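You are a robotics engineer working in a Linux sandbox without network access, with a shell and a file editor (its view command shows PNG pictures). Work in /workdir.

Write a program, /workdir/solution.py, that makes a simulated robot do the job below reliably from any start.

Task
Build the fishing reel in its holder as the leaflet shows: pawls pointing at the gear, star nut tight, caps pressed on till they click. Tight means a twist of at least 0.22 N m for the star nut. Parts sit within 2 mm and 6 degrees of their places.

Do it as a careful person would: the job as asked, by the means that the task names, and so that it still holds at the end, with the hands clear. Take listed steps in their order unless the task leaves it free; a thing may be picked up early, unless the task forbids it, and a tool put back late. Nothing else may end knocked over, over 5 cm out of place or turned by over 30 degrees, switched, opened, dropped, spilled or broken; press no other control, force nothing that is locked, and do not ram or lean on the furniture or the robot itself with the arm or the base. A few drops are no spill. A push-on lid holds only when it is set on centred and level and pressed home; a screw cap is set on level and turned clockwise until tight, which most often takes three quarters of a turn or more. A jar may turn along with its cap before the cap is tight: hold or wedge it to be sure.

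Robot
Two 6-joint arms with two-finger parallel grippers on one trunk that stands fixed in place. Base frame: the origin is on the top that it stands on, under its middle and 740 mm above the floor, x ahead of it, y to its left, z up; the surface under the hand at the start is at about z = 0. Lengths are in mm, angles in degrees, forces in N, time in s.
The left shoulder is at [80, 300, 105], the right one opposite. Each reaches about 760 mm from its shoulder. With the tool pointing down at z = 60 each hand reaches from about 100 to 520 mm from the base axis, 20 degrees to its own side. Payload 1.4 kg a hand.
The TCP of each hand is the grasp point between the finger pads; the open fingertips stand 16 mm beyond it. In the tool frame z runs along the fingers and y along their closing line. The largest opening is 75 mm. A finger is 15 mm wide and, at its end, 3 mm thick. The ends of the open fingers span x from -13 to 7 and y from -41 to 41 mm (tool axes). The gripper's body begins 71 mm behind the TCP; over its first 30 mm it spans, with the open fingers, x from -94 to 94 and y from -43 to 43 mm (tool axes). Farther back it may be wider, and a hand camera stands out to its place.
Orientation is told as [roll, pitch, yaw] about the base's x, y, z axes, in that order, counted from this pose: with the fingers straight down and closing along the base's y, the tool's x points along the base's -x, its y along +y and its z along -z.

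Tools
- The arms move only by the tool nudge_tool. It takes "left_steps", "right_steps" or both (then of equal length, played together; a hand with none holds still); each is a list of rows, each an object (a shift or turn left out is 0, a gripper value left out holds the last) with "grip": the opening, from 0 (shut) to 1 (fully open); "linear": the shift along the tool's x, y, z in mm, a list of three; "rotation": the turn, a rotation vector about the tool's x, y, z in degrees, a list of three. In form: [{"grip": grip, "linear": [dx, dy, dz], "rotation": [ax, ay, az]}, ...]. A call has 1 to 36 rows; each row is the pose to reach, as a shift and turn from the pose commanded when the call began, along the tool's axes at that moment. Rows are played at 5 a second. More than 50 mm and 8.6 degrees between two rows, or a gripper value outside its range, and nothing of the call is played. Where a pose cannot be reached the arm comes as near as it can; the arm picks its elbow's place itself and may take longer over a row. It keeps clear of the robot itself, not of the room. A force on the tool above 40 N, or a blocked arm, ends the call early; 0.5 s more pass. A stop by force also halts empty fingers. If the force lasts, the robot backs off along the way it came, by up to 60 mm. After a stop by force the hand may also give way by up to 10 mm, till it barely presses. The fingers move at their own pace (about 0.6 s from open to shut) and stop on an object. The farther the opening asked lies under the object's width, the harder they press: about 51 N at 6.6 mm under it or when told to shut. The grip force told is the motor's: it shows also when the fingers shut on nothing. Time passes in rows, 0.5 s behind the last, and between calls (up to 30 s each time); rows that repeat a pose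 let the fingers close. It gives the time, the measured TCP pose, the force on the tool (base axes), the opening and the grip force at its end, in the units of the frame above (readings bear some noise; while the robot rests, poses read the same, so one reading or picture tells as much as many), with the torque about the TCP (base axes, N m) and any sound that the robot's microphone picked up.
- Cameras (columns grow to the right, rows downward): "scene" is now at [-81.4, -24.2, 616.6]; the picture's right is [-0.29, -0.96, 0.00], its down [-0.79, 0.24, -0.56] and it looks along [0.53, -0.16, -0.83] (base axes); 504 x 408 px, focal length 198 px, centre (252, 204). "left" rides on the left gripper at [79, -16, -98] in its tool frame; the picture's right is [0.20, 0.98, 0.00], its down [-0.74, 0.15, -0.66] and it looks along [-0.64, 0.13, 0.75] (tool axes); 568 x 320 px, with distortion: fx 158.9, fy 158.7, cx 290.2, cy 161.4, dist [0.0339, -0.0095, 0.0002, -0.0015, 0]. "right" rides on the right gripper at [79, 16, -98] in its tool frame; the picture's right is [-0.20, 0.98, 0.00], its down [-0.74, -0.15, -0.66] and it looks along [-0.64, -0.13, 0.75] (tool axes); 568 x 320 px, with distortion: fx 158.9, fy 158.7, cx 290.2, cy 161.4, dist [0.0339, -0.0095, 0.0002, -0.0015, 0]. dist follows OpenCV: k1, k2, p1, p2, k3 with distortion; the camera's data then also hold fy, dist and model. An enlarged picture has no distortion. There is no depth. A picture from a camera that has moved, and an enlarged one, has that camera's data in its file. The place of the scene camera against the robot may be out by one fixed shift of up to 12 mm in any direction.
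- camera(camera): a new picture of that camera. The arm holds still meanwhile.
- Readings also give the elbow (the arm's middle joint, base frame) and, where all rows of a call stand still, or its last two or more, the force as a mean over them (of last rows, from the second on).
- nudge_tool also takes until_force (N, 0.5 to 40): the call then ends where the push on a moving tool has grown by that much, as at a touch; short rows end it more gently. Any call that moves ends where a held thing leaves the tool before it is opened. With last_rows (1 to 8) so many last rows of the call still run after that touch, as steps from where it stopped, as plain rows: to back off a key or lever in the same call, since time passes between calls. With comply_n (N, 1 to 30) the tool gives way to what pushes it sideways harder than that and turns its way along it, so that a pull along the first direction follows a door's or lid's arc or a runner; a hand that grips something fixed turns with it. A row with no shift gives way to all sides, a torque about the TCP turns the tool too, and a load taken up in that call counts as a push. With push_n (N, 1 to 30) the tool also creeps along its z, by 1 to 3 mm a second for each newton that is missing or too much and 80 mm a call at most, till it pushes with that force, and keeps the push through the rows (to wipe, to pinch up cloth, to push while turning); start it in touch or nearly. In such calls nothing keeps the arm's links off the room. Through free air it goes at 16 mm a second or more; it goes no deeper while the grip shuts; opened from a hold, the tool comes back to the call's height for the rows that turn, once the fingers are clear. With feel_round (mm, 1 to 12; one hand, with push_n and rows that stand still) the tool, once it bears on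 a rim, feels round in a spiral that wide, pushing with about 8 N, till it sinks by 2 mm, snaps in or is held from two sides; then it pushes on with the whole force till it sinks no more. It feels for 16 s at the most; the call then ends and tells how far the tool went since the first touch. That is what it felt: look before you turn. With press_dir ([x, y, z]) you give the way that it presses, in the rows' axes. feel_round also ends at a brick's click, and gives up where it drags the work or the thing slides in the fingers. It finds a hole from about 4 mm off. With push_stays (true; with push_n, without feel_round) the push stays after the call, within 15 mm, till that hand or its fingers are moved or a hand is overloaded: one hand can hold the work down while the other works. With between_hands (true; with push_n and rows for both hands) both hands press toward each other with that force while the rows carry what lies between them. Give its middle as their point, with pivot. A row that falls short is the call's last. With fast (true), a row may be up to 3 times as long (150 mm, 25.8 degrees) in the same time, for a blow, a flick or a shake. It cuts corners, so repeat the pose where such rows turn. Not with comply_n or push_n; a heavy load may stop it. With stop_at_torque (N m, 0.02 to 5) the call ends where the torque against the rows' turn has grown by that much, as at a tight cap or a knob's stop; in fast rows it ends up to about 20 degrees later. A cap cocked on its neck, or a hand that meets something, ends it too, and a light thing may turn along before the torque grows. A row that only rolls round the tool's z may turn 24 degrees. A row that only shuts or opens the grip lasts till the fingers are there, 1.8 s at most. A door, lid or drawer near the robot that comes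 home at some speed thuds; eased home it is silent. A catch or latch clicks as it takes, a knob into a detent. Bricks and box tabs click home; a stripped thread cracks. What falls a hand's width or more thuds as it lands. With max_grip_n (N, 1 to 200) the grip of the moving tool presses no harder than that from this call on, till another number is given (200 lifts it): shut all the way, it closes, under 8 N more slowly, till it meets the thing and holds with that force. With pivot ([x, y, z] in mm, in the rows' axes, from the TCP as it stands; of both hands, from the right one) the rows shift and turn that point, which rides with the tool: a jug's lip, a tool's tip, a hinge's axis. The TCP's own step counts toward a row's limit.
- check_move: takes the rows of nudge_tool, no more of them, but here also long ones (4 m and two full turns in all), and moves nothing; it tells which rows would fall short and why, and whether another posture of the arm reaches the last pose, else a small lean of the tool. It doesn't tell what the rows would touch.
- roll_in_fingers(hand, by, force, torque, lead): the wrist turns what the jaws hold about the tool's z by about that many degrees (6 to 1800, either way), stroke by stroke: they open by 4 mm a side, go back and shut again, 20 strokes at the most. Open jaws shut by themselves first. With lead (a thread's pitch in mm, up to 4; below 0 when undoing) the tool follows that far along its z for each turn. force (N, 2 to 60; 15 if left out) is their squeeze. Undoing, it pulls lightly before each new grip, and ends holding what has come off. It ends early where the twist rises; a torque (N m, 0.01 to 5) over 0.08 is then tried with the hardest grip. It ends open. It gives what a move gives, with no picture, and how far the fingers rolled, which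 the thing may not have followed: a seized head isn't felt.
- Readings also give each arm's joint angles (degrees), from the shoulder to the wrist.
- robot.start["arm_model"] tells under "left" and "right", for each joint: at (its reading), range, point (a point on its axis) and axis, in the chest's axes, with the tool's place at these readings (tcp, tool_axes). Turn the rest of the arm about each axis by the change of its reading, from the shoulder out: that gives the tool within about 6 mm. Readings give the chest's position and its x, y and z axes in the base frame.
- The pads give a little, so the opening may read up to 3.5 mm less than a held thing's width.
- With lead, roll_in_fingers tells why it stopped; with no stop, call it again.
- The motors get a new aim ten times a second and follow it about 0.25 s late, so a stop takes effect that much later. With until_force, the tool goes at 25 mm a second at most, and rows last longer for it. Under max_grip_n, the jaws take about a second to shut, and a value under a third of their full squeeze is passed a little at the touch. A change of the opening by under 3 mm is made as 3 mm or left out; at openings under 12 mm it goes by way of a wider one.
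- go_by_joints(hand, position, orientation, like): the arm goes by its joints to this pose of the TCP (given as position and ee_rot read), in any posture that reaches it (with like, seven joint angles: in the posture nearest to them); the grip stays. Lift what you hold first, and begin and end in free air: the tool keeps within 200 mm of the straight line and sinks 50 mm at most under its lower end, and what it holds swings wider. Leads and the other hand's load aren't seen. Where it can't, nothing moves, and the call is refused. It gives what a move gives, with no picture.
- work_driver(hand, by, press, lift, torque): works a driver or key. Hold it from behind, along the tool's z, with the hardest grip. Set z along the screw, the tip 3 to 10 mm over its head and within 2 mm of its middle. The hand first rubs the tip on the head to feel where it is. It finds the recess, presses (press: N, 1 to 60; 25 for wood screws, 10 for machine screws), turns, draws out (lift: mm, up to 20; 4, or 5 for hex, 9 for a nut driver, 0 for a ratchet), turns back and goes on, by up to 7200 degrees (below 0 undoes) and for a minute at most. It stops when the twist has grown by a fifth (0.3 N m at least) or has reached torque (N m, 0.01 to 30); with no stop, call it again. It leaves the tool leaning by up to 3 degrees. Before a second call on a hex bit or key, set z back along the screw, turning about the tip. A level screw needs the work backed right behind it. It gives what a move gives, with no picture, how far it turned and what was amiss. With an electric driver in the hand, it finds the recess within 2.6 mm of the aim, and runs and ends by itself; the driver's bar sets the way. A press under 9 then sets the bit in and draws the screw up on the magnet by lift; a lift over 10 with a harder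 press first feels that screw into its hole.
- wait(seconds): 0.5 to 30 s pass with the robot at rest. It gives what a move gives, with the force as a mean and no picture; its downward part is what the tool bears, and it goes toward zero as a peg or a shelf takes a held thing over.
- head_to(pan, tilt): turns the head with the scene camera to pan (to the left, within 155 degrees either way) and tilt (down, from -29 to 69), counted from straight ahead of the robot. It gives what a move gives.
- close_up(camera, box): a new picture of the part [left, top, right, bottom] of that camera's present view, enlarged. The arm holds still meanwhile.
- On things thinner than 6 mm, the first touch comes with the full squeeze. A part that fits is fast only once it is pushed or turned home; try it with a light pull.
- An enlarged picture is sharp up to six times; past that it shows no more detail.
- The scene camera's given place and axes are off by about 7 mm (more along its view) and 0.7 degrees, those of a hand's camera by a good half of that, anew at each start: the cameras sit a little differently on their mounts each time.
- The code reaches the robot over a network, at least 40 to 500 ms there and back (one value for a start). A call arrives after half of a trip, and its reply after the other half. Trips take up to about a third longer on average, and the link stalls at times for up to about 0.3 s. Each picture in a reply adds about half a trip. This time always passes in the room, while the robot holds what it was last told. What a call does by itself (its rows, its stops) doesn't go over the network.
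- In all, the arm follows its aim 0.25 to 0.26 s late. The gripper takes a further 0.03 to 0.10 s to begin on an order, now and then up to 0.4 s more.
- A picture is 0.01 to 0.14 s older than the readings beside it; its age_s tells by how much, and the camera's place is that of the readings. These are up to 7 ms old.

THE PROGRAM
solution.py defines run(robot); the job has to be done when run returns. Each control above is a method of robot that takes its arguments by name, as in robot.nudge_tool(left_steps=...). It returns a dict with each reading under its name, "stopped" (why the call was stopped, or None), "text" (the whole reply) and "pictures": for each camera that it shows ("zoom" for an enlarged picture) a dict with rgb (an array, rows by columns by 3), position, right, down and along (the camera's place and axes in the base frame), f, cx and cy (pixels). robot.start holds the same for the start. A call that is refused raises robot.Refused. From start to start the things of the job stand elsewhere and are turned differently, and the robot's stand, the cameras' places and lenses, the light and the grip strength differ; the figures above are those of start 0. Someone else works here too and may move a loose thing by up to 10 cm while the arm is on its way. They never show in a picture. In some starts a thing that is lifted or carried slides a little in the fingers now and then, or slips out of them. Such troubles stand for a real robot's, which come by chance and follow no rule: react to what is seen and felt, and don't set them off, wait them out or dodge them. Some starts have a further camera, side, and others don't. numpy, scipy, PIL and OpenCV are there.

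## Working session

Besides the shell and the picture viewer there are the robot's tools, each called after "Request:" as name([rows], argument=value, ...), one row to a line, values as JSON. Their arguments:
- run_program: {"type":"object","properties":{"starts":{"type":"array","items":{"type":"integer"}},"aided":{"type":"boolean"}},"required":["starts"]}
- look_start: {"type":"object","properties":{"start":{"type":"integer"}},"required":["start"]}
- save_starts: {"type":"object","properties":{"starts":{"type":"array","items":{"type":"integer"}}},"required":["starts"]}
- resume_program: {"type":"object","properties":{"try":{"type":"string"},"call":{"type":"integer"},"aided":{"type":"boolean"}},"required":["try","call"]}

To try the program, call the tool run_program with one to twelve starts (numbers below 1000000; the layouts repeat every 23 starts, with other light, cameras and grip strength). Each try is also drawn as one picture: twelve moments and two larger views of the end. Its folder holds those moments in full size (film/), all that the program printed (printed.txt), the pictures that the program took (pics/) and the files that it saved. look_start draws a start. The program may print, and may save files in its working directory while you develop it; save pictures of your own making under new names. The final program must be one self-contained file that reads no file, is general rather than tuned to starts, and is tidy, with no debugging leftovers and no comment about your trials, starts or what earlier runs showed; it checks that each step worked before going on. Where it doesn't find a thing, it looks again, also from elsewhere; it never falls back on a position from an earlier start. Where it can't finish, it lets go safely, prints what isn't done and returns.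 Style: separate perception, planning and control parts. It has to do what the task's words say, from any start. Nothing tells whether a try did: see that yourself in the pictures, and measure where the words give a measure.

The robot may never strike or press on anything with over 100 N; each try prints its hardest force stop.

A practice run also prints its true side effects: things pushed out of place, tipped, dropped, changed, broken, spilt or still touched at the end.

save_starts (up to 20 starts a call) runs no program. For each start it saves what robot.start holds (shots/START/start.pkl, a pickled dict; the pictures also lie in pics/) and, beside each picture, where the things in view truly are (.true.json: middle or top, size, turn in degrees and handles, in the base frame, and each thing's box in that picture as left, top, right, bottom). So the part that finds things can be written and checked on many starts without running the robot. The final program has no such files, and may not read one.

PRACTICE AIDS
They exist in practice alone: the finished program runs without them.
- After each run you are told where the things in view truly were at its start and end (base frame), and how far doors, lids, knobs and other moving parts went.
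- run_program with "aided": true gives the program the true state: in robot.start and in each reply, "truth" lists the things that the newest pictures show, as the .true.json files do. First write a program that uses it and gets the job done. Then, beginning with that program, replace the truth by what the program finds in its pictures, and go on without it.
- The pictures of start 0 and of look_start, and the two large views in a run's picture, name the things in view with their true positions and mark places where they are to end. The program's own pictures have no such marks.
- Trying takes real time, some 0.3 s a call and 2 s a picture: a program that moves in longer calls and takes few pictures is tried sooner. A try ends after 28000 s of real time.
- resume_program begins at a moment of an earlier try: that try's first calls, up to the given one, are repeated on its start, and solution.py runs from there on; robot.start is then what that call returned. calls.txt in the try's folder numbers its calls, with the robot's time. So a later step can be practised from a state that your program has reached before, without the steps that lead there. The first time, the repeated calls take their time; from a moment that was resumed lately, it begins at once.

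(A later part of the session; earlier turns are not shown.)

```bash
cd /workdir && cat src/30_vision.py src/35_cameras.py
```

```text
# ======================================================================================================
# Perception: pictures, and fitting shapes to the edges in them
# ======================================================================================================

EDGE_BINS = 8


class View:
    """A picture without distortion, with its camera. The camera's pose may be told in any frame.

    The blockers are shapes with poses that stand in the way, such as the fingers.
    """

    def __init__(self, rgb, f, centre, pose, blockers=(), filled=None):
        self.rgb, self.f, self.centre, self.pose = rgb, f, np.array(centre, float), pose
        self.size = np.array(rgb.shape[1::-1])
        self.blockers = list(blockers)
        self.filled = np.ones(rgb.shape[:2], bool) if filled is None else filled
        self._tones = self._grain = self._edge_maps = None

    @staticmethod
    def stitched(pictures, pose, blockers=()):
        """One view from enlarged pictures that were taken from one place, with their exposures made alike."""
        f = float(np.median([picture["f"] for picture in pictures]))
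        tiles = [(p["rgb"], f / p["f"], (0.5 - np.array([p["cx"], p["cy"]])) * f / p["f"]) for p in pictures]
        starts = np.array([start for _, _, start in tiles])
        ends = np.array([start + (np.array(rgb.shape[1::-1]) - 1) * stretch for rgb, stretch, start in tiles])
        centre = -starts.min(0)
        width, height = np.floor(ends.max(0) + centre + 1e-6).astype(int) + 1
        whole, filled = np.zeros((height, width, 3), np.float32), np.zeros((height, width), bool)
        for (rgb, stretch, start), end in zip(tiles, ends):
            low, high = np.ceil(start + centre - 1e-6).astype(int), np.floor(end + centre + 1e-6).astype(int) + 1
            move = np.hstack([stretch * np.eye(2), (start + centre - low)[:, None]])
            tile = cv2.warpAffine(rgb, move, tuple(map(int, high - low)), flags=cv2.INTER_CUBIC,
                                  borderMode=cv2.BORDER_REPLICATE).astype(np.float32)
            area = np.s_[low[1]:high[1], low[0]:high[0]]
            shared = filled[area] & (tile.max(2) < 240) & (tile.max(2) > 25)
            if shared.sum() > 100:
                tile *= np.clip(np.median(whole[area][shared].sum(1) / tile[shared].sum(1)), 0.7, 1.4)
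            whole[area] = np.where(filled[area][..., None], whole[area], tile)
            filled[area] = True
        return View(np.clip(whole + 0.5, 0, 255).astype(np.uint8), f, centre, pose, blockers, filled)

    def around(self, points, margin, finest=None):
        """The part of the view that shows some points with a margin (mm), at most so many pixels to the mm."""
        pixels, scale = self.project(points), self.scale(np.mean(points, 0))
        low = np.clip(pixels.min(0) - margin * scale - 8, 0, self.size - 16).astype(int)
        high = np.clip(pixels.max(0) + margin * scale + 8, low + 16, self.size).astype(int)
        area = np.s_[low[1]:high[1], low[0]:high[0]]
        part = View(self.rgb[area], self.f, self.centre - low, self.pose, self.blockers, self.filled[area])
        return part.shrunk(finest / scale) if finest and finest < 0.8 * scale else part

    def shrunk(self, factor):
        rgb, filled = (cv2.resize(a, None, fx=factor, fy=factor, interpolation=cv2.INTER_AREA)
                       for a in (self.rgb, self.filled.astype(np.float32)))
        return View(rgb, self.f * factor, (self.centre + 0.5) * factor - 0.5, self.pose, self.blockers, filled > 0.99)

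    def seen_from(self, pose):
        """The same picture, with another idea of where its camera was."""
        view = copy.copy(self)
        view.pose = pose
        return view

    def moved(self, by):
        """The same view, told in another frame."""
        view = copy.copy(self)
        view.pose, view.blockers = by @ self.pose, [(shape, by @ pose) for shape, pose in self.blockers]
        return view

    def sample(self, image, pixels):
        at = np.clip(np.round(pixels), 0, self.size - 1).astype(int)
        return image[at[..., 1], at[..., 0]]

    def project(self, points):
        local = (np.asarray(points, float) - self.pose.p) @ self.pose.R
        return self.f * local[..., :2] / np.maximum(local[..., 2:], 1.0) + self.centre

    def rays(self, pixels):
        plane = (np.asarray(pixels, float) - self.centre) / self.f
        return unit(np.concatenate([plane, np.ones(plane.shape[:-1] + (1,))], -1)) @ self.pose.R.T

    def on_plane(self, pixels, z):
        rays = self.rays(pixels)
        return self.pose.p + rays * (z - self.pose.p[2]) / np.minimum(rays[..., 2:], -1e-3)

    def scale(self, point):
        """Pixels to the millimetre at a point."""
        return self.f / max(float((point - self.pose.p) @ self.pose.R[:, 2]), 1.0)

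    def contains(self, pixels, margin=0):
        return np.all((pixels >= margin) & (pixels <= self.size - 1 - margin), -1) & self.sample(self.filled, pixels)

    @property
    def tones(self):
        """The picture with its dark tones spread, so that edges count alike in light and shade."""
        if self._tones is None:
            self._tones = cv2.GaussianBlur(np.sqrt(self.rgb.astype(np.float32) + 12) * 16, (0, 0), 0.7)
        return self._tones

    @property
    def grain(self):
        if self._grain is None:
            steps = np.linalg.norm(self.tones[::3, 2::3] - self.tones[::3, :-2:3], axis=2)[self.filled[::3, 2::3]]
            self._grain = float(np.median(steps)) / 2 if steps.size else 1.0
        return self._grain

    @property
    def edge_maps(self):
        """For each edge direction, how clearly an edge of that direction runs through each pixel."""
        if self._edge_maps is None:
            smooth = cv2.GaussianBlur(self.tones, (0, 0), 0.8)
            gx, gy = (cv2.Sobel(smooth, cv2.CV_32F, dx, 1 - dx, scale=0.125) for dx in (1, 0))
            xx, xy, yy = (gx * gx).sum(2), (gx * gy).sum(2), (gy * gy).sum(2)
            strength = (xx + yy) / (xx + yy + (2.5 + self.grain) ** 2)
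            across = 0.5 * np.arctan2(2 * xy, xx - yy)
            self._edge_maps = [(strength * np.cos(across - k * math.pi / EDGE_BINS) ** 8).astype(np.float32)
                               for k in range(EDGE_BINS)]
        return self._edge_maps

    def outline(self, shape, pose, spacing=5.0, others=()):
        """The edges of a shape that this view shows: points, pixels, normals in the picture, weights."""
        scale = self.scale(pose.p + pose.axis * shape.height / 2)
        eye = pose.inverse()(self.pose.p)
        points, tangents, weights = shape.edges(eye, spacing / scale)
        placed = pose(points)
        keep = np.flatnonzero(self.contains(self.project(placed), 3))
        keep = keep[~shape.hides(points[keep], eye)]
        for other, other_pose in list(others) + self.blockers:
            back = other_pose.inverse()
            keep = keep[~other.hides(back(placed[keep]), back(self.pose.p))]
        placed = placed[keep]
        pixels = self.project(placed)
        along = (self.project(placed + 0.05 * tangents[keep] @ pose.R.T) - pixels) / (0.05 * scale)
        seen_length = np.minimum(np.linalg.norm(along, axis=1), 1.0)
        return placed, pixels, unit(along)[:, ::-1] * [1, -1], weights[keep] * seen_length

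    def edge_peaks(self, pixels, normals, reach, count=4):
        """Along each normal, where the clearest edges lie and how clear they are (0 to 1)."""
        steps = np.arange(-reach - 2, reach + 2.01, 0.5)
        line = pixels[:, None] + steps[:, None] * normals[:, None]
        sideways = normals[:, None, ::-1] * [1, -1]
        profiles = [cv2.remap(self.tones, (line + k * sideways).astype(np.float32), None, cv2.INTER_LINEAR,
                              borderMode=cv2.BORDER_REPLICATE) for k in (-2, -1, 0, 1, 2)]
        profile = np.mean(profiles, 0)
        slope = np.linalg.norm(profile[:, 4:] - profile[:, :-4], axis=2) / 2
        crosswise = np.linalg.norm(profiles[4] - profiles[0], axis=2)[:, 3:-3] / 4
        before, here, after = slope[:, :-2], slope[:, 1:-1], slope[:, 2:]
        floor = 1.5 + 0.8 * self.grain
        clear = here ** 2 / (here ** 2 + floor ** 2 + (2 * crosswise) ** 2) * here / (here + 0.5 * floor)
        clear = np.where((here > before) & (here >= after), clear, 0)
        place = steps[3:-3] + 0.25 * (before - after) / np.minimum(before - 2 * here + after, -1e-6)
        best = np.argsort(-clear, 1)[:, :count]
        clear = np.take_along_axis(clear, best, 1)
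        return np.where(clear > 0, np.take_along_axis(place, best, 1), 0), clear


def camera_pose(picture):
    u, _, v = np.linalg.svd(np.array([picture["right"], picture["down"], picture["along"]], float).T)
    return Pose(picture["position"], u @ v)


def match_edges(offsets, clear, moved, width):
    """For each outline point the edge that suits it best: how far off it is, and how well it suits."""
    miss = offsets - moved[:, None]
    suits = clear * np.exp(-0.5 * (miss / width) ** 2)
    best = suits.argmax(1)[:, None]
    return np.take_along_axis(miss, best, 1)[:, 0], np.take_along_axis(suits, best, 1)[:, 0]


def spread(shift, turn, axes=None):
    """The covariance of a pose that may be off by these shifts and turns along the given axes."""
    sizes = np.concatenate([np.broadcast_to(shift, 3), np.broadcast_to(turn, 3)]).astype(float)
    frame = np.kron(np.eye(2), np.eye(3) if axes is None else axes)
    return frame @ np.diag(sizes ** 2) @ frame.T


class Doubt:
    """How far a pose may be off what is expected; its turns are about the given point of its own frame."""

    def __init__(self, covariance, about=(0, 0, 0)):
        self.information, self.about = np.linalg.inv(covariance), np.array(about, float)


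class Fit:
    def __init__(self, pose, score, count, information=None):
        self.pose, self.score, self.count, self.information = pose, score, count, information


def refine(views, shape, pose, expected, doubt, others=(), widths=(3.0, 1.6, 1.0), spacing=5.0):
    """Moves a pose till the shape's outline lies on the edges in the views."""
    score, total, information = 0.0, 0.0, doubt.information
    for width in widths:
        pivot = pose(doubt.about)
        rows, offsets, clear, weights = [], [], [], []
        for view in views:
            points, pixels, normals, weight = view.outline(shape, pose, spacing, others)
            if len(points) < 4:
                continue
            shift = np.stack([((view.project(points + 0.01 * e) - pixels) * normals).sum(1) / 0.01
                              for e in np.eye(3)], 1)
            rows.append(np.hstack([shift, np.radians(np.cross(points - pivot, shift))]))
            found = view.edge_peaks(pixels, normals, math.ceil(2.5 * width + 1))
            offsets.append(found[0])
            clear.append(found[1])
            weights.append(weight)
        if not rows:
            return Fit(pose, 0.0, 0.0, doubt.information)
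        rows, offsets, clear, weights = map(np.concatenate, (rows, offsets, clear, weights))
        off = np.concatenate([pivot - expected(doubt.about), rotation_vector(pose.R @ expected.R.T)])
        trust = min(1.0, 25.0 / weights.sum()) / (0.5 * width) ** 2
        step = np.zeros(6)
        for _ in range(8):
            miss, suits = match_edges(offsets, clear, rows @ step, width)
            weighted = rows.T * (weights * suits * trust)
            information = weighted @ rows + doubt.information
            step += np.linalg.solve(information, weighted @ miss - doubt.information @ (off + step))
        total = float(weights.sum())
        score = float(weights @ match_edges(offsets, clear, rows @ step, width)[1]) / total
        pose = pose.turned(rotation(step[3:]), pivot).shifted(step[:3])
    return Fit(pose, score, total, information)


def slide_search(view, shape, poses, reach, others=(), keep=3, slack=2.0, in_plane=True):
    """Slides each pose's outline over the picture, by up to reach mm, and returns the best places."""
    scale = view.scale(poses[0].p)
    stride = max(1, int(slack))
    span = int(reach * scale / stride) + 1
    pad = span * stride
    maps = [cv2.copyMakeBorder(cv2.GaussianBlur(m, (0, 0), slack * 0.6), pad, pad, pad, pad,
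                               cv2.BORDER_CONSTANT, value=0.05) for m in view.edge_maps]
    spacing = max(4.0, shape.radius * scale / 10)
    found = []
    for pose in poses:
        _, pixels, normals, weights = view.outline(shape, pose, spacing, others)
        if len(pixels) < 6:
            continue
        bins = np.round(np.arctan2(normals[:, 1], normals[:, 0]) / math.pi * EDGE_BINS).astype(int) % EDGE_BINS
        votes = np.zeros((2 * span + 1, 2 * span + 1), np.float32)
        for (u, v), k, weight in zip(np.round(pixels).astype(int), bins, weights):
            votes += np.float32(weight) * maps[k][v:v + 2 * pad + 1:stride, u:u + 2 * pad + 1:stride]
        votes /= weights.sum()
        tops = np.argwhere(votes == cv2.dilate(votes, np.ones((5, 5), np.uint8)))
        middle = pose.p + pose.axis * shape.height / 2
        for row, column in sorted(tops, key=lambda t: -votes[t[0], t[1]])[:keep]:
            ray = view.rays(view.project(middle) + (np.array([column, row]) - span) * stride)
            depth = (middle[2] - view.pose.p[2]) / min(ray[2], -1e-3) if in_plane else norm(middle - view.pose.p)
            found.append((float(votes[row, column]), pose.shifted(view.pose.p + depth * ray - middle)))
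    found.sort(key=lambda item: -item[0])
    return [pose for _, pose in found[:keep]]


# ======================================================================================================
# Perception: taking pictures
# ======================================================================================================


class Camera:
    """Takes enlarged pictures of wanted places and joins them into one view."""

    def __init__(self, robot, name):
        self.robot, self.name = robot, name
        picture = robot.start["pictures"][name]
        self.f, self.centre = float(picture["f"]), np.array([picture["cx"], picture["cy"]], float)
        self.size = np.array(picture["rgb"].shape[1::-1], float)
        self.bend = picture.get("dist", (0.0, 0.0))[:2]
        self.told = camera_pose(picture)

    def pixels(self, pose, points):
        """Where points lie in the plain picture; those out of sight are left out."""
        local = pose.inverse()(np.atleast_2d(points))
        plane = local[:, :2] / np.maximum(local[:, 2:], 1e-3)
        spread = np.minimum((plane ** 2).sum(1, keepdims=True), 4.0)
        pixels = self.f * plane * (1 + self.bend[0] * spread + self.bend[1] * spread ** 2) + self.centre
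        return pixels[(local[:, 2] > 1) & np.all((pixels > 0) & (pixels < self.size), 1)]

    def boxes(self, pixels, zoom):
        """Boxes of one enlargement that together cover some pixels."""
        tile = self.size / zoom
        low, high = pixels.min(0), pixels.max(0)
        counts = np.maximum(np.ceil((high - low - 0.07 * tile) / (0.93 * tile)), 1).astype(int)
        first = (low + high - tile - (counts - 1) * 0.93 * tile) / 2
        boxes = []
        for index in itertools.product(range(counts[0]), range(counts[1])):
            corner = np.clip(first + 0.93 * tile * index, 0, self.size - tile)
            if np.all((pixels >= corner) & (pixels <= corner + tile), 1).any():
                boxes.append([float(v) for v in (*corner, *(corner + tile))])
        return boxes

    def take(self, pose, points, zoom):
        """Enlarged pictures that show the points, from a camera that is at about this pose."""
        pixels = self.pixels(pose, points)
        boxes = self.boxes(pixels, zoom) if len(pixels) else []
        return [self.robot.close_up(camera=self.name, box=box)["pictures"]["zoom"] for box in boxes]
```

```bash
cd /workdir && cat src/40_finding.py src/42_scene.py
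```

```text
# ======================================================================================================
# Perception: finding the things on the table
# ======================================================================================================

TABLE, BLUE, RED, WARM, DARK, PLAIN, UNSEEN = range(7)
TABLE_GREEN = np.array([102.0, 128.0, 96.0], np.float32)
PAINTS = {name: np.array([0, *weights, 0], np.float32) for name, weights in {
    "blue": (1, 0, 0, 0.3, 0.3), "red": (0, 1, 0.2, 0.3, 0.3), "brass": (0, 0.3, 1, 0.7, 0.7),
    "steel": (0.2, 0, 0.7, 0.9, 1), "sealed": (1, 0, 0.7, 0.9, 1), "black": (0.2, 0, 0.2, 1, 0.8),
    "ivory": (0, 0, 1, 0.3, 0.9), "wood": (0, 0.4, 1, 0.3, 0.3), "paper": (0.2, 0.5, 0.5, 0, 1)}.items()}
ON_TABLE = Doubt(spread((30, 30, 2), (0.3, 0.3, 20)))


def sort_colours(view):
    """Tells for each pixel whether it shows the green table, and if not, roughly which colour it has."""
    smooth = cv2.GaussianBlur(view.rgb.astype(np.float32), (0, 0), 1.0) + 6
    coarse = smooth[::4, ::4]
    ground = view.on_plane(np.dstack(np.meshgrid(*(np.arange(0, n, 4) for n in view.size))), 0)
    green = (coarse[..., 1] > np.maximum(1.06 * coarse[..., 0], 1.03 * coarse[..., 2])) & (coarse[..., 1] > 35)
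    green &= view.filled[::4, ::4] & (np.hypot(ground[..., 0] - 250, ground[..., 1]) < 700)
    if green.sum() > 50:
        smooth *= TABLE_GREEN / np.median(coarse[green], 0)
    red, green, blue = cv2.split(smooth)
    usual = np.log(TABLE_GREEN[[0, 2]] / TABLE_GREEN[1])
    hue = np.log(np.dstack([red, blue]) / green[..., None]) / (usual @ usual)
    along, across = hue @ usual, hue @ np.array([usual[1], -usual[0]])
    washed_out = green > 1.5 * cv2.blur(green, (41, 41))
    table = (along > np.where(washed_out, 0.9, 0.38)) & (along < 2.5) & (np.abs(across) < 0.3 + 0.15 * along)
    tests = [~view.filled, table, (blue > 1.25 * red) & (blue > 1.05 * green),
             (red > 1.25 * green) & (red - green > 2.5 * (green - blue)) & (red > 45),
             smooth.max(2) < 58, (red > 1.3 * blue) & (red > 0.9 * green)]
    return np.select(tests, [UNSEEN, TABLE, BLUE, RED, DARK, WARM], PLAIN).astype(np.uint8)


def silhouette(view, shape, pose, margin=0, mask=None):
    """The pixels that a shape covers, with a margin in pixels."""
    mask = np.zeros(view.filled.shape, np.uint8) if mask is None else mask
    for piece in shape.pieces:
        points = pose(piece)
        points = points[(points - view.pose.p) @ view.pose.axis > 10]
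        if len(points) > 2:
            hull = cv2.convexHull(np.round(np.clip(view.project(points), -20000, 20000)).astype(np.int32))
            cv2.fillConvexPoly(mask, hull, 1)
            if margin:
                cv2.polylines(mask, [hull], True, 1, 2 * int(math.ceil(margin)))
    return mask


def set_on_feet(view):
    """Corrects the place of a scene camera by the robot's own feet in its picture."""
    coarse, fine = (view.around(FEET.corners, 70, finest) for finest in (0.6, 1.5))
    doubt = Doubt(spread(12, 0.8), about=view.pose.p)
    tries = slide_search(coarse, FEET, [Pose()], 70, slack=1.5)
    fits = [refine([coarse], FEET, pose, Pose(), doubt, widths=(4, 2, 1.2)) for pose in tries]
    if fits:
        fit = refine([fine], FEET, max(fits, key=lambda fit: fit.score).pose, Pose(), doubt, widths=(2, 1.2))
        if fit.score > 0.4 and fit.count > 40:
            return view.seen_from(fit.pose.inverse() @ view.pose)
    return view


def locate(view, shape, poses, reach, doubt, others=(), expected=None, finest=3.0):
    """The best fit of a shape near some poses: first on a coarse copy of the view, then on a fine one."""
    corners = np.concatenate([pose(shape.corners) for pose in poses[::1 + len(poses) // 6]])
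    scale = min(1.6, 50 / shape.radius) * (2 if reach < 8 else 1)
    coarse, fine = (view.around(corners, reach + 4, k) for k in (scale, min(finest, 45 * finest / shape.radius)))
    tries = slide_search(coarse, shape, poses, reach, others, 1 + 2 * (len(poses) > 1 or expected is not None),
                         1.0 if shape.radius < 30 else 2.0)
    fits = [refine([coarse], shape, pose, expected or pose, doubt, others, (2.5, 1.5, 1.0), 3.0) for pose in tries]
    if not fits:
        return Fit(poses[0], 0.0, 0.0)
    best = max(fits, key=lambda fit: fit.score)
    return refine([fine], shape, best.pose, expected or best.pose, doubt, others, (2.0, 1.4, 1.0), 3.0)


def place_upright(view, kind, point, reach, others=(), yaws=None):
    yaws = kind.yaws(min(20.0, 800 / kind.shape.radius)) if yaws is None else yaws
    return locate(view, kind.shape, [Pose(point, rot_z(yaw)) for yaw in yaws], reach, ON_TABLE, others)


class Sighting:
    """Something seen in one view: for each kind that it might be, a pose and how well that suits (0 to 1)."""

    def __init__(self, guesses):
        self.guesses = guesses
        self.kind = max(guesses, key=lambda kind: guesses[kind][0])
        self.merit, self.pose = guesses[self.kind]


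class Finder:
    """Explains a view thing by thing, the large ones first."""

    def __init__(self, view):
        self.view, self.colours = view, sort_colours(view)
        self.explained = np.zeros(view.filled.shape, np.uint8)
        self.known = []
        for shape, pose in view.blockers:
            self.colours[silhouette(view, shape, pose, 0.012 * view.f) > 0] = UNSEEN

    def explain(self, shape, pose, margin=2.0):
        silhouette(self.view, shape, pose, 1.5 + margin * self.view.scale(pose.p), self.explained)
        self.known.append((shape, pose))

    def from_above(self, grid):
        """The colours that points show."""
        pixels = self.view.project(grid)
        return np.where(self.view.contains(pixels) & ((grid - self.view.pose.p) @ self.view.pose.axis > 1),
                        self.view.sample(self.colours, pixels), UNSEEN)

    def paint_share(self, kind, pose):
        colours = self.colours[(silhouette(self.view, kind.shape, pose) > 0) & (self.explained == 0)]
        colours = colours[(colours != TABLE) & (colours != UNSEEN)]
        return float(PAINTS[kind.paint][colours].mean()) if len(colours) else 0.0

    def judge(self, kind, fit):
        """How well a fit suits, by its edges, its colours and how much of it is seen."""
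        top = fit.pose.raised(min(kind.shape.height, 16.0))(0.6 * kind.shape.radius * round_directions(12))
        seen = np.mean(self.from_above(top) != UNSEEN)
        return Sighting({kind: (fit.score * self.paint_share(kind, fit.pose) * min(1.0, 0.3 + seen), fit.pose)})

    def leaflet(self):
        """Looks for a leaning white board with table in front of it."""
        def rows(across):
            return np.array([(x, -97 + share * (97 + LEAFLET_TOP), 265 * share) for x in across for share in shares(4)[:, 0]])
        face, beside = rows(np.linspace(-195, 195, 7)), rows((-230, 230))
        front = np.array([(x, -112, 0) for x in np.linspace(-195, 195, 7)])
        places = np.array(list(itertools.product(range(100, 1000, 20), range(-700, 700, 20), [0])), float)
        best = (0.0, places[0], 0)
        for yaw in range(-170, 0, 5):
            near = places[np.mean(self.from_above(places[:, None] + front @ rot_z(-yaw)) == TABLE, 1) > 0.25]
            near = near[PAINTS["paper"][self.from_above(near[:, None] + face[::4] @ rot_z(-yaw))].mean(1) > 0.2]
            on, off = (PAINTS["paper"][self.from_above(near[:, None] + points @ rot_z(-yaw))].mean(1)
                       for points in (face, beside))
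            merit = on - 0.3 * off + 0.3 * np.mean(self.from_above(near[:, None] + front @ rot_z(-yaw)) == TABLE, 1)
            if len(near) and merit.max() > best[0]:
                best = (float(merit.max()), near[merit.argmax()], yaw)
        fit = place_upright(self.view, LEAFLET, best[1], 35, yaws=best[2] + np.arange(-6, 7, 2))
        return Sighting({LEAFLET: (fit.score * min(best[0], 1.0), fit.pose)})

    def large(self, kind, middle, reach):
        """Looks for a large thing by its colour and then by its outline."""
        radius = LARGE_KINDS[kind]
        steps = np.arange(-reach - 2 * radius, reach + 2 * radius, 4.0)
        grid = np.dstack(np.meshgrid(middle[0] + steps, middle[1] + steps, [min(kind.shape.height, 16.0)]))
        colours = self.from_above(grid)
        paint = np.where(self.view.sample(self.explained, self.view.project(grid)), 0, PAINTS[kind.paint][colours])
        inner, outer = (cv2.GaussianBlur(paint, (0, 0), k * radius / 4) for k in (0.45, 1.1))
        merit = (inner - 0.6 * outer) * (cv2.GaussianBlur((colours == TABLE).astype(np.float32), (0, 0), radius / 4) > 0.15)
        tops = np.argwhere((merit == ndimage.maximum_filter(merit, int(radius / 4))) & (merit > 0.18))
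        tops = sorted(tops, key=lambda top: -merit[top[0], top[1]])[:4]
        fits = [place_upright(self.view, kind, flat(grid[row, column]), 0.6 * radius, self.known) for row, column in tops]
        return max((self.judge(kind, fit) for fit in fits), key=lambda found: found.merit, default=None)

    def blobs(self):
        """Unexplained patches of a small part's size that have table around them: middle and pixels of each."""
        foreign = (self.colours != TABLE) & (self.colours != UNSEEN) & (self.explained == 0)
        foreign = cv2.morphologyEx(foreign.astype(np.uint8), cv2.MORPH_CLOSE, np.ones((3, 3), np.uint8))
        _, labels, boxes, middles = cv2.connectedComponentsWithStats(foreign)
        found = []
        for label in 1 + np.flatnonzero(boxes[1:, 4] > 12):
            left, top, width, height, area = boxes[label]
            point = self.view.on_plane(middles[label], 8)
            scale = self.view.scale(point)
            if not 30 < area / scale ** 2 < 4500 or max(width, height) > 130 * scale or norm(point) > 1100:
                continue
            circle = middles[label] + (0.6 * max(width, height) + 3 * scale) * round_directions(24)[:, :2]
            around = self.view.sample(self.colours, circle)
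            if np.mean(around == TABLE) > 0.3 and np.mean(around == UNSEEN) < 0.2:
                pixels = np.argwhere(labels[top:top + height, left:left + width] == label)[:, ::-1] + [left, top]
                found.append((middles[label], pixels))
        return sorted(found, key=lambda blob: -len(blob[1]))

    def identify(self, pixels, kinds):
        """Tries each kind on a patch."""
        guesses = {}
        for kind in kinds:
            paint = float(PAINTS[kind.paint][self.view.sample(self.colours, pixels)].mean())
            point = self.view.on_plane(pixels.mean(0), 0.75 * kind.shape.height)
            scale = self.view.scale(point)
            span = np.ptp(pixels, axis=0).max() / scale
            if paint < 0.35 or span < 0.7 * kind.shape.radius:
                continue
            others = [(shape, pose) for shape, pose in self.known if norm(pose.p - point) < shape.radius + 2 * shape.height]
            fit = place_upright(self.view, kind, flat(point), 6 + 0.3 * span, others)
            part = self.view.around(fit.pose(kind.shape.corners), 2)
            inside = pixels + part.centre - self.view.centre
            covered = part.contains(inside) & (part.sample(silhouette(part, kind.shape, fit.pose, 1.5), inside) > 0)
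            if covered.any() and fit.count > 8:
                paint = float(PAINTS[kind.paint][self.view.sample(self.colours, pixels[covered])].mean())
                guesses[kind] = (fit.score * paint * covered.mean() ** 0.5, fit.pose)
        return Sighting(guesses) if guesses else None

    def small(self, kinds, wanted=lambda point: True):
        """All small things at places that are wanted."""
        found, tried = [], set()
        for _ in range(2):
            for middle, pixels in self.blobs():
                pixels = pixels[self.view.sample(self.explained, pixels) == 0]
                mark = (len(pixels), *np.round(middle))
                if mark not in tried and len(pixels) > 12 and wanted(self.view.on_plane(middle, 8)):
                    tried.add(mark)
                    sighting = self.identify(pixels, kinds)
                    if sighting and sighting.merit > 0.3:
                        found.append(sighting)
                        self.explain(sighting.kind.shape, sighting.pose)
        return found

# ======================================================================================================
# Perception: what is known of the table
# ======================================================================================================

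LOOSE, HELD, FITTED, STANDING = "loose", "held", "fitted", "standing"
CELL = 10.0
CELLS = np.dstack(np.meshgrid(np.arange(-400, 1150, CELL), np.arange(-1150, 1150, CELL), [0.0]))
CLUTTER_HEIGHT = 115.0


class Thing:
    """A thing with its pose, how far off that may be, and how well each kind suited it when it was last seen."""

    def __init__(self, kind, pose, merits=None, unsure=5.0):
        self.kind, self.pose, self.merits, self.unsure = kind, pose, merits or {kind: 1.0}, unsure
        self.state = STANDING if kind in (LEAFLET, HOLDER, REST) else LOOSE

    @property
    def merit(self):
        return self.merits[self.kind]

    @property
    def placed(self):
        return self.kind.shape, self.pose

    @property
    def middle(self):
        return self.pose.p + self.pose.axis * min(self.kind.shape.height / 2, 20.0)


class Scene:
    """The things on the table, the cells where bare table was seen, and those that show something unknown."""

    def __init__(self):
        self.things = []
        self.bare = np.zeros(CELLS.shape[:2], bool)
        self.foreign = np.zeros(CELLS.shape[:2], bool)
        self.on_table = np.zeros(CELLS.shape[:2], bool)
        self.clutter = np.zeros((0, 3))

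    def all_of(self, kind, state=None):
        found = [thing for thing in self.things if thing.kind is kind and state in (None, thing.state)]
        return sorted(found, key=lambda thing: -thing.merit)

    def one(self, kind, state=None):
        return next(iter(self.all_of(kind, state)), None)

    def near(self, point, reach, but=()):
        return [thing for thing in self.things if thing.state != HELD and thing not in but
                and norm(flat(thing.pose.p - point)) < reach + thing.kind.shape.radius]

    def take_in(self, sighting, unsure, trusted):
        """Notes a sighting. A trusted one replaces what was thought to be there; else the better one stays."""
        kind, place = sighting.kind, sighting.pose.p
        thing = Thing(kind, Pose(flat(place), rot_z(sighting.pose.yaw)),
                      {other: merit for other, (merit, _) in sighting.guesses.items()}, unsure)
        rivals = [other for other in self.things if other.state in (LOOSE, STANDING) and (
            other.kind is kind and kind in (LEAFLET, *LARGE_KINDS) or other.kind not in (LEAFLET, HOLDER)
            and norm(flat(other.pose.p - place)) < 0.7 * (other.kind.shape.radius + kind.shape.radius) + unsure
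            and (other.kind in LARGE_KINDS) == (kind in LARGE_KINDS))]
        if trusted or all(other.merit < thing.merit for other in rivals):
            self.things = [other for other in self.things if other not in rivals] + [thing]
        return thing

    def drop_absent(self, finder, but=()):
        """Forgets loose things whose place a view shows as bare table."""
        for thing in [thing for thing in self.things if thing.state == LOOSE and thing not in but]:
            ring = thing.pose.raised(min(thing.kind.shape.height, 16.0))(0.7 * thing.kind.shape.radius * round_directions(12))
            points = np.concatenate([ring, thing.pose(thing.kind.shape.corners[::7])])
            if np.mean(finder.from_above(points) == TABLE) > 0.95:
                self.things.remove(thing)

    def survey(self, view):
        """Takes in a view of the scene camera."""
        finder = Finder(set_on_feet(view))
        finder.explain(FEET, Pose(), 4)
        self.drop_absent(finder)
        for kind in (LEAFLET, *LARGE_KINDS):
            known = self.one(kind)
            if not known or known.state == LOOSE or known.state == STANDING and known.merit < 0.6:
                sighting = finder.leaflet() if kind is LEAFLET else finder.large(kind, (300, 0), 750)
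                if sighting and sighting.merit > 0.25:
                    self.take_in(sighting, 4.0, False)
            if self.one(kind):
                finder.explain(*self.one(kind).placed, 6)
        for thing in self.things:
            if thing.state == FITTED or thing.kind is REST:
                finder.explain(*thing.placed, 6)
        for sighting in finder.small(SMALL_KINDS, within_reach):
            self.take_in(sighting, 4.0, False)
        colours = finder.from_above(CELLS)
        self.bare |= colours == TABLE
        self.foreign |= (colours != UNSEEN) & (finder.view.sample(finder.explained, finder.view.project(CELLS)) == 0)
        self.map_clutter()

    def map_clutter(self):
        """Unknown things on the table count as boxes that stand on the cells where it was never seen."""
        labels, _ = ndimage.label(ndimage.binary_opening(self.bare, iterations=2))
        table = np.zeros(self.bare.shape, np.uint8)
        main = labels == 1 + np.argmax(np.bincount(labels.ravel(), minlength=2)[1:])
        if main.any():
            cv2.fillConvexPoly(table, cv2.convexHull(np.argwhere(main)[:, ::-1].astype(np.int32)), 1)
        self.on_table = ndimage.binary_erosion(table, iterations=2)
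        unknown = self.foreign & ~self.bare & self.on_table
        for shape, pose in [(FEET, Pose())] + [thing.placed for thing in self.things if thing.state != HELD]:
            unknown &= (shape.distances(pose.inverse()(CELLS.reshape(-1, 3))) > 25).reshape(unknown.shape)
        unknown = ndimage.binary_opening(unknown, np.ones((4, 4)))
        self.things = [thing for thing in self.things if thing.merit > 0.5 or thing.state != LOOSE or thing.kind in LARGE_KINDS
                       or ndimage.binary_erosion(~unknown & self.on_table, iterations=1)[cell_of(thing.pose.p)]]
        rim = CELLS[ndimage.binary_dilation(unknown) & ~ndimage.binary_erosion(unknown)]
        self.clutter = np.concatenate([CELLS[unknown] + CLUTTER_HEIGHT * UP]
                                      + [rim + z * UP for z in np.linspace(5, CLUTTER_HEIGHT, 8)])


def cell_of(points):
    index = np.round((np.asarray(points)[..., :2] - CELLS[0, 0, :2]) / CELL).astype(int)
    index = np.clip(index, 0, np.array(CELLS.shape[1::-1]) - 1)
    return index[..., 1], index[..., 0]


def within_reach(point):
    return min(math.hypot(point[0] - 60, point[1] - y) for y in (-300, 300)) < 880
```

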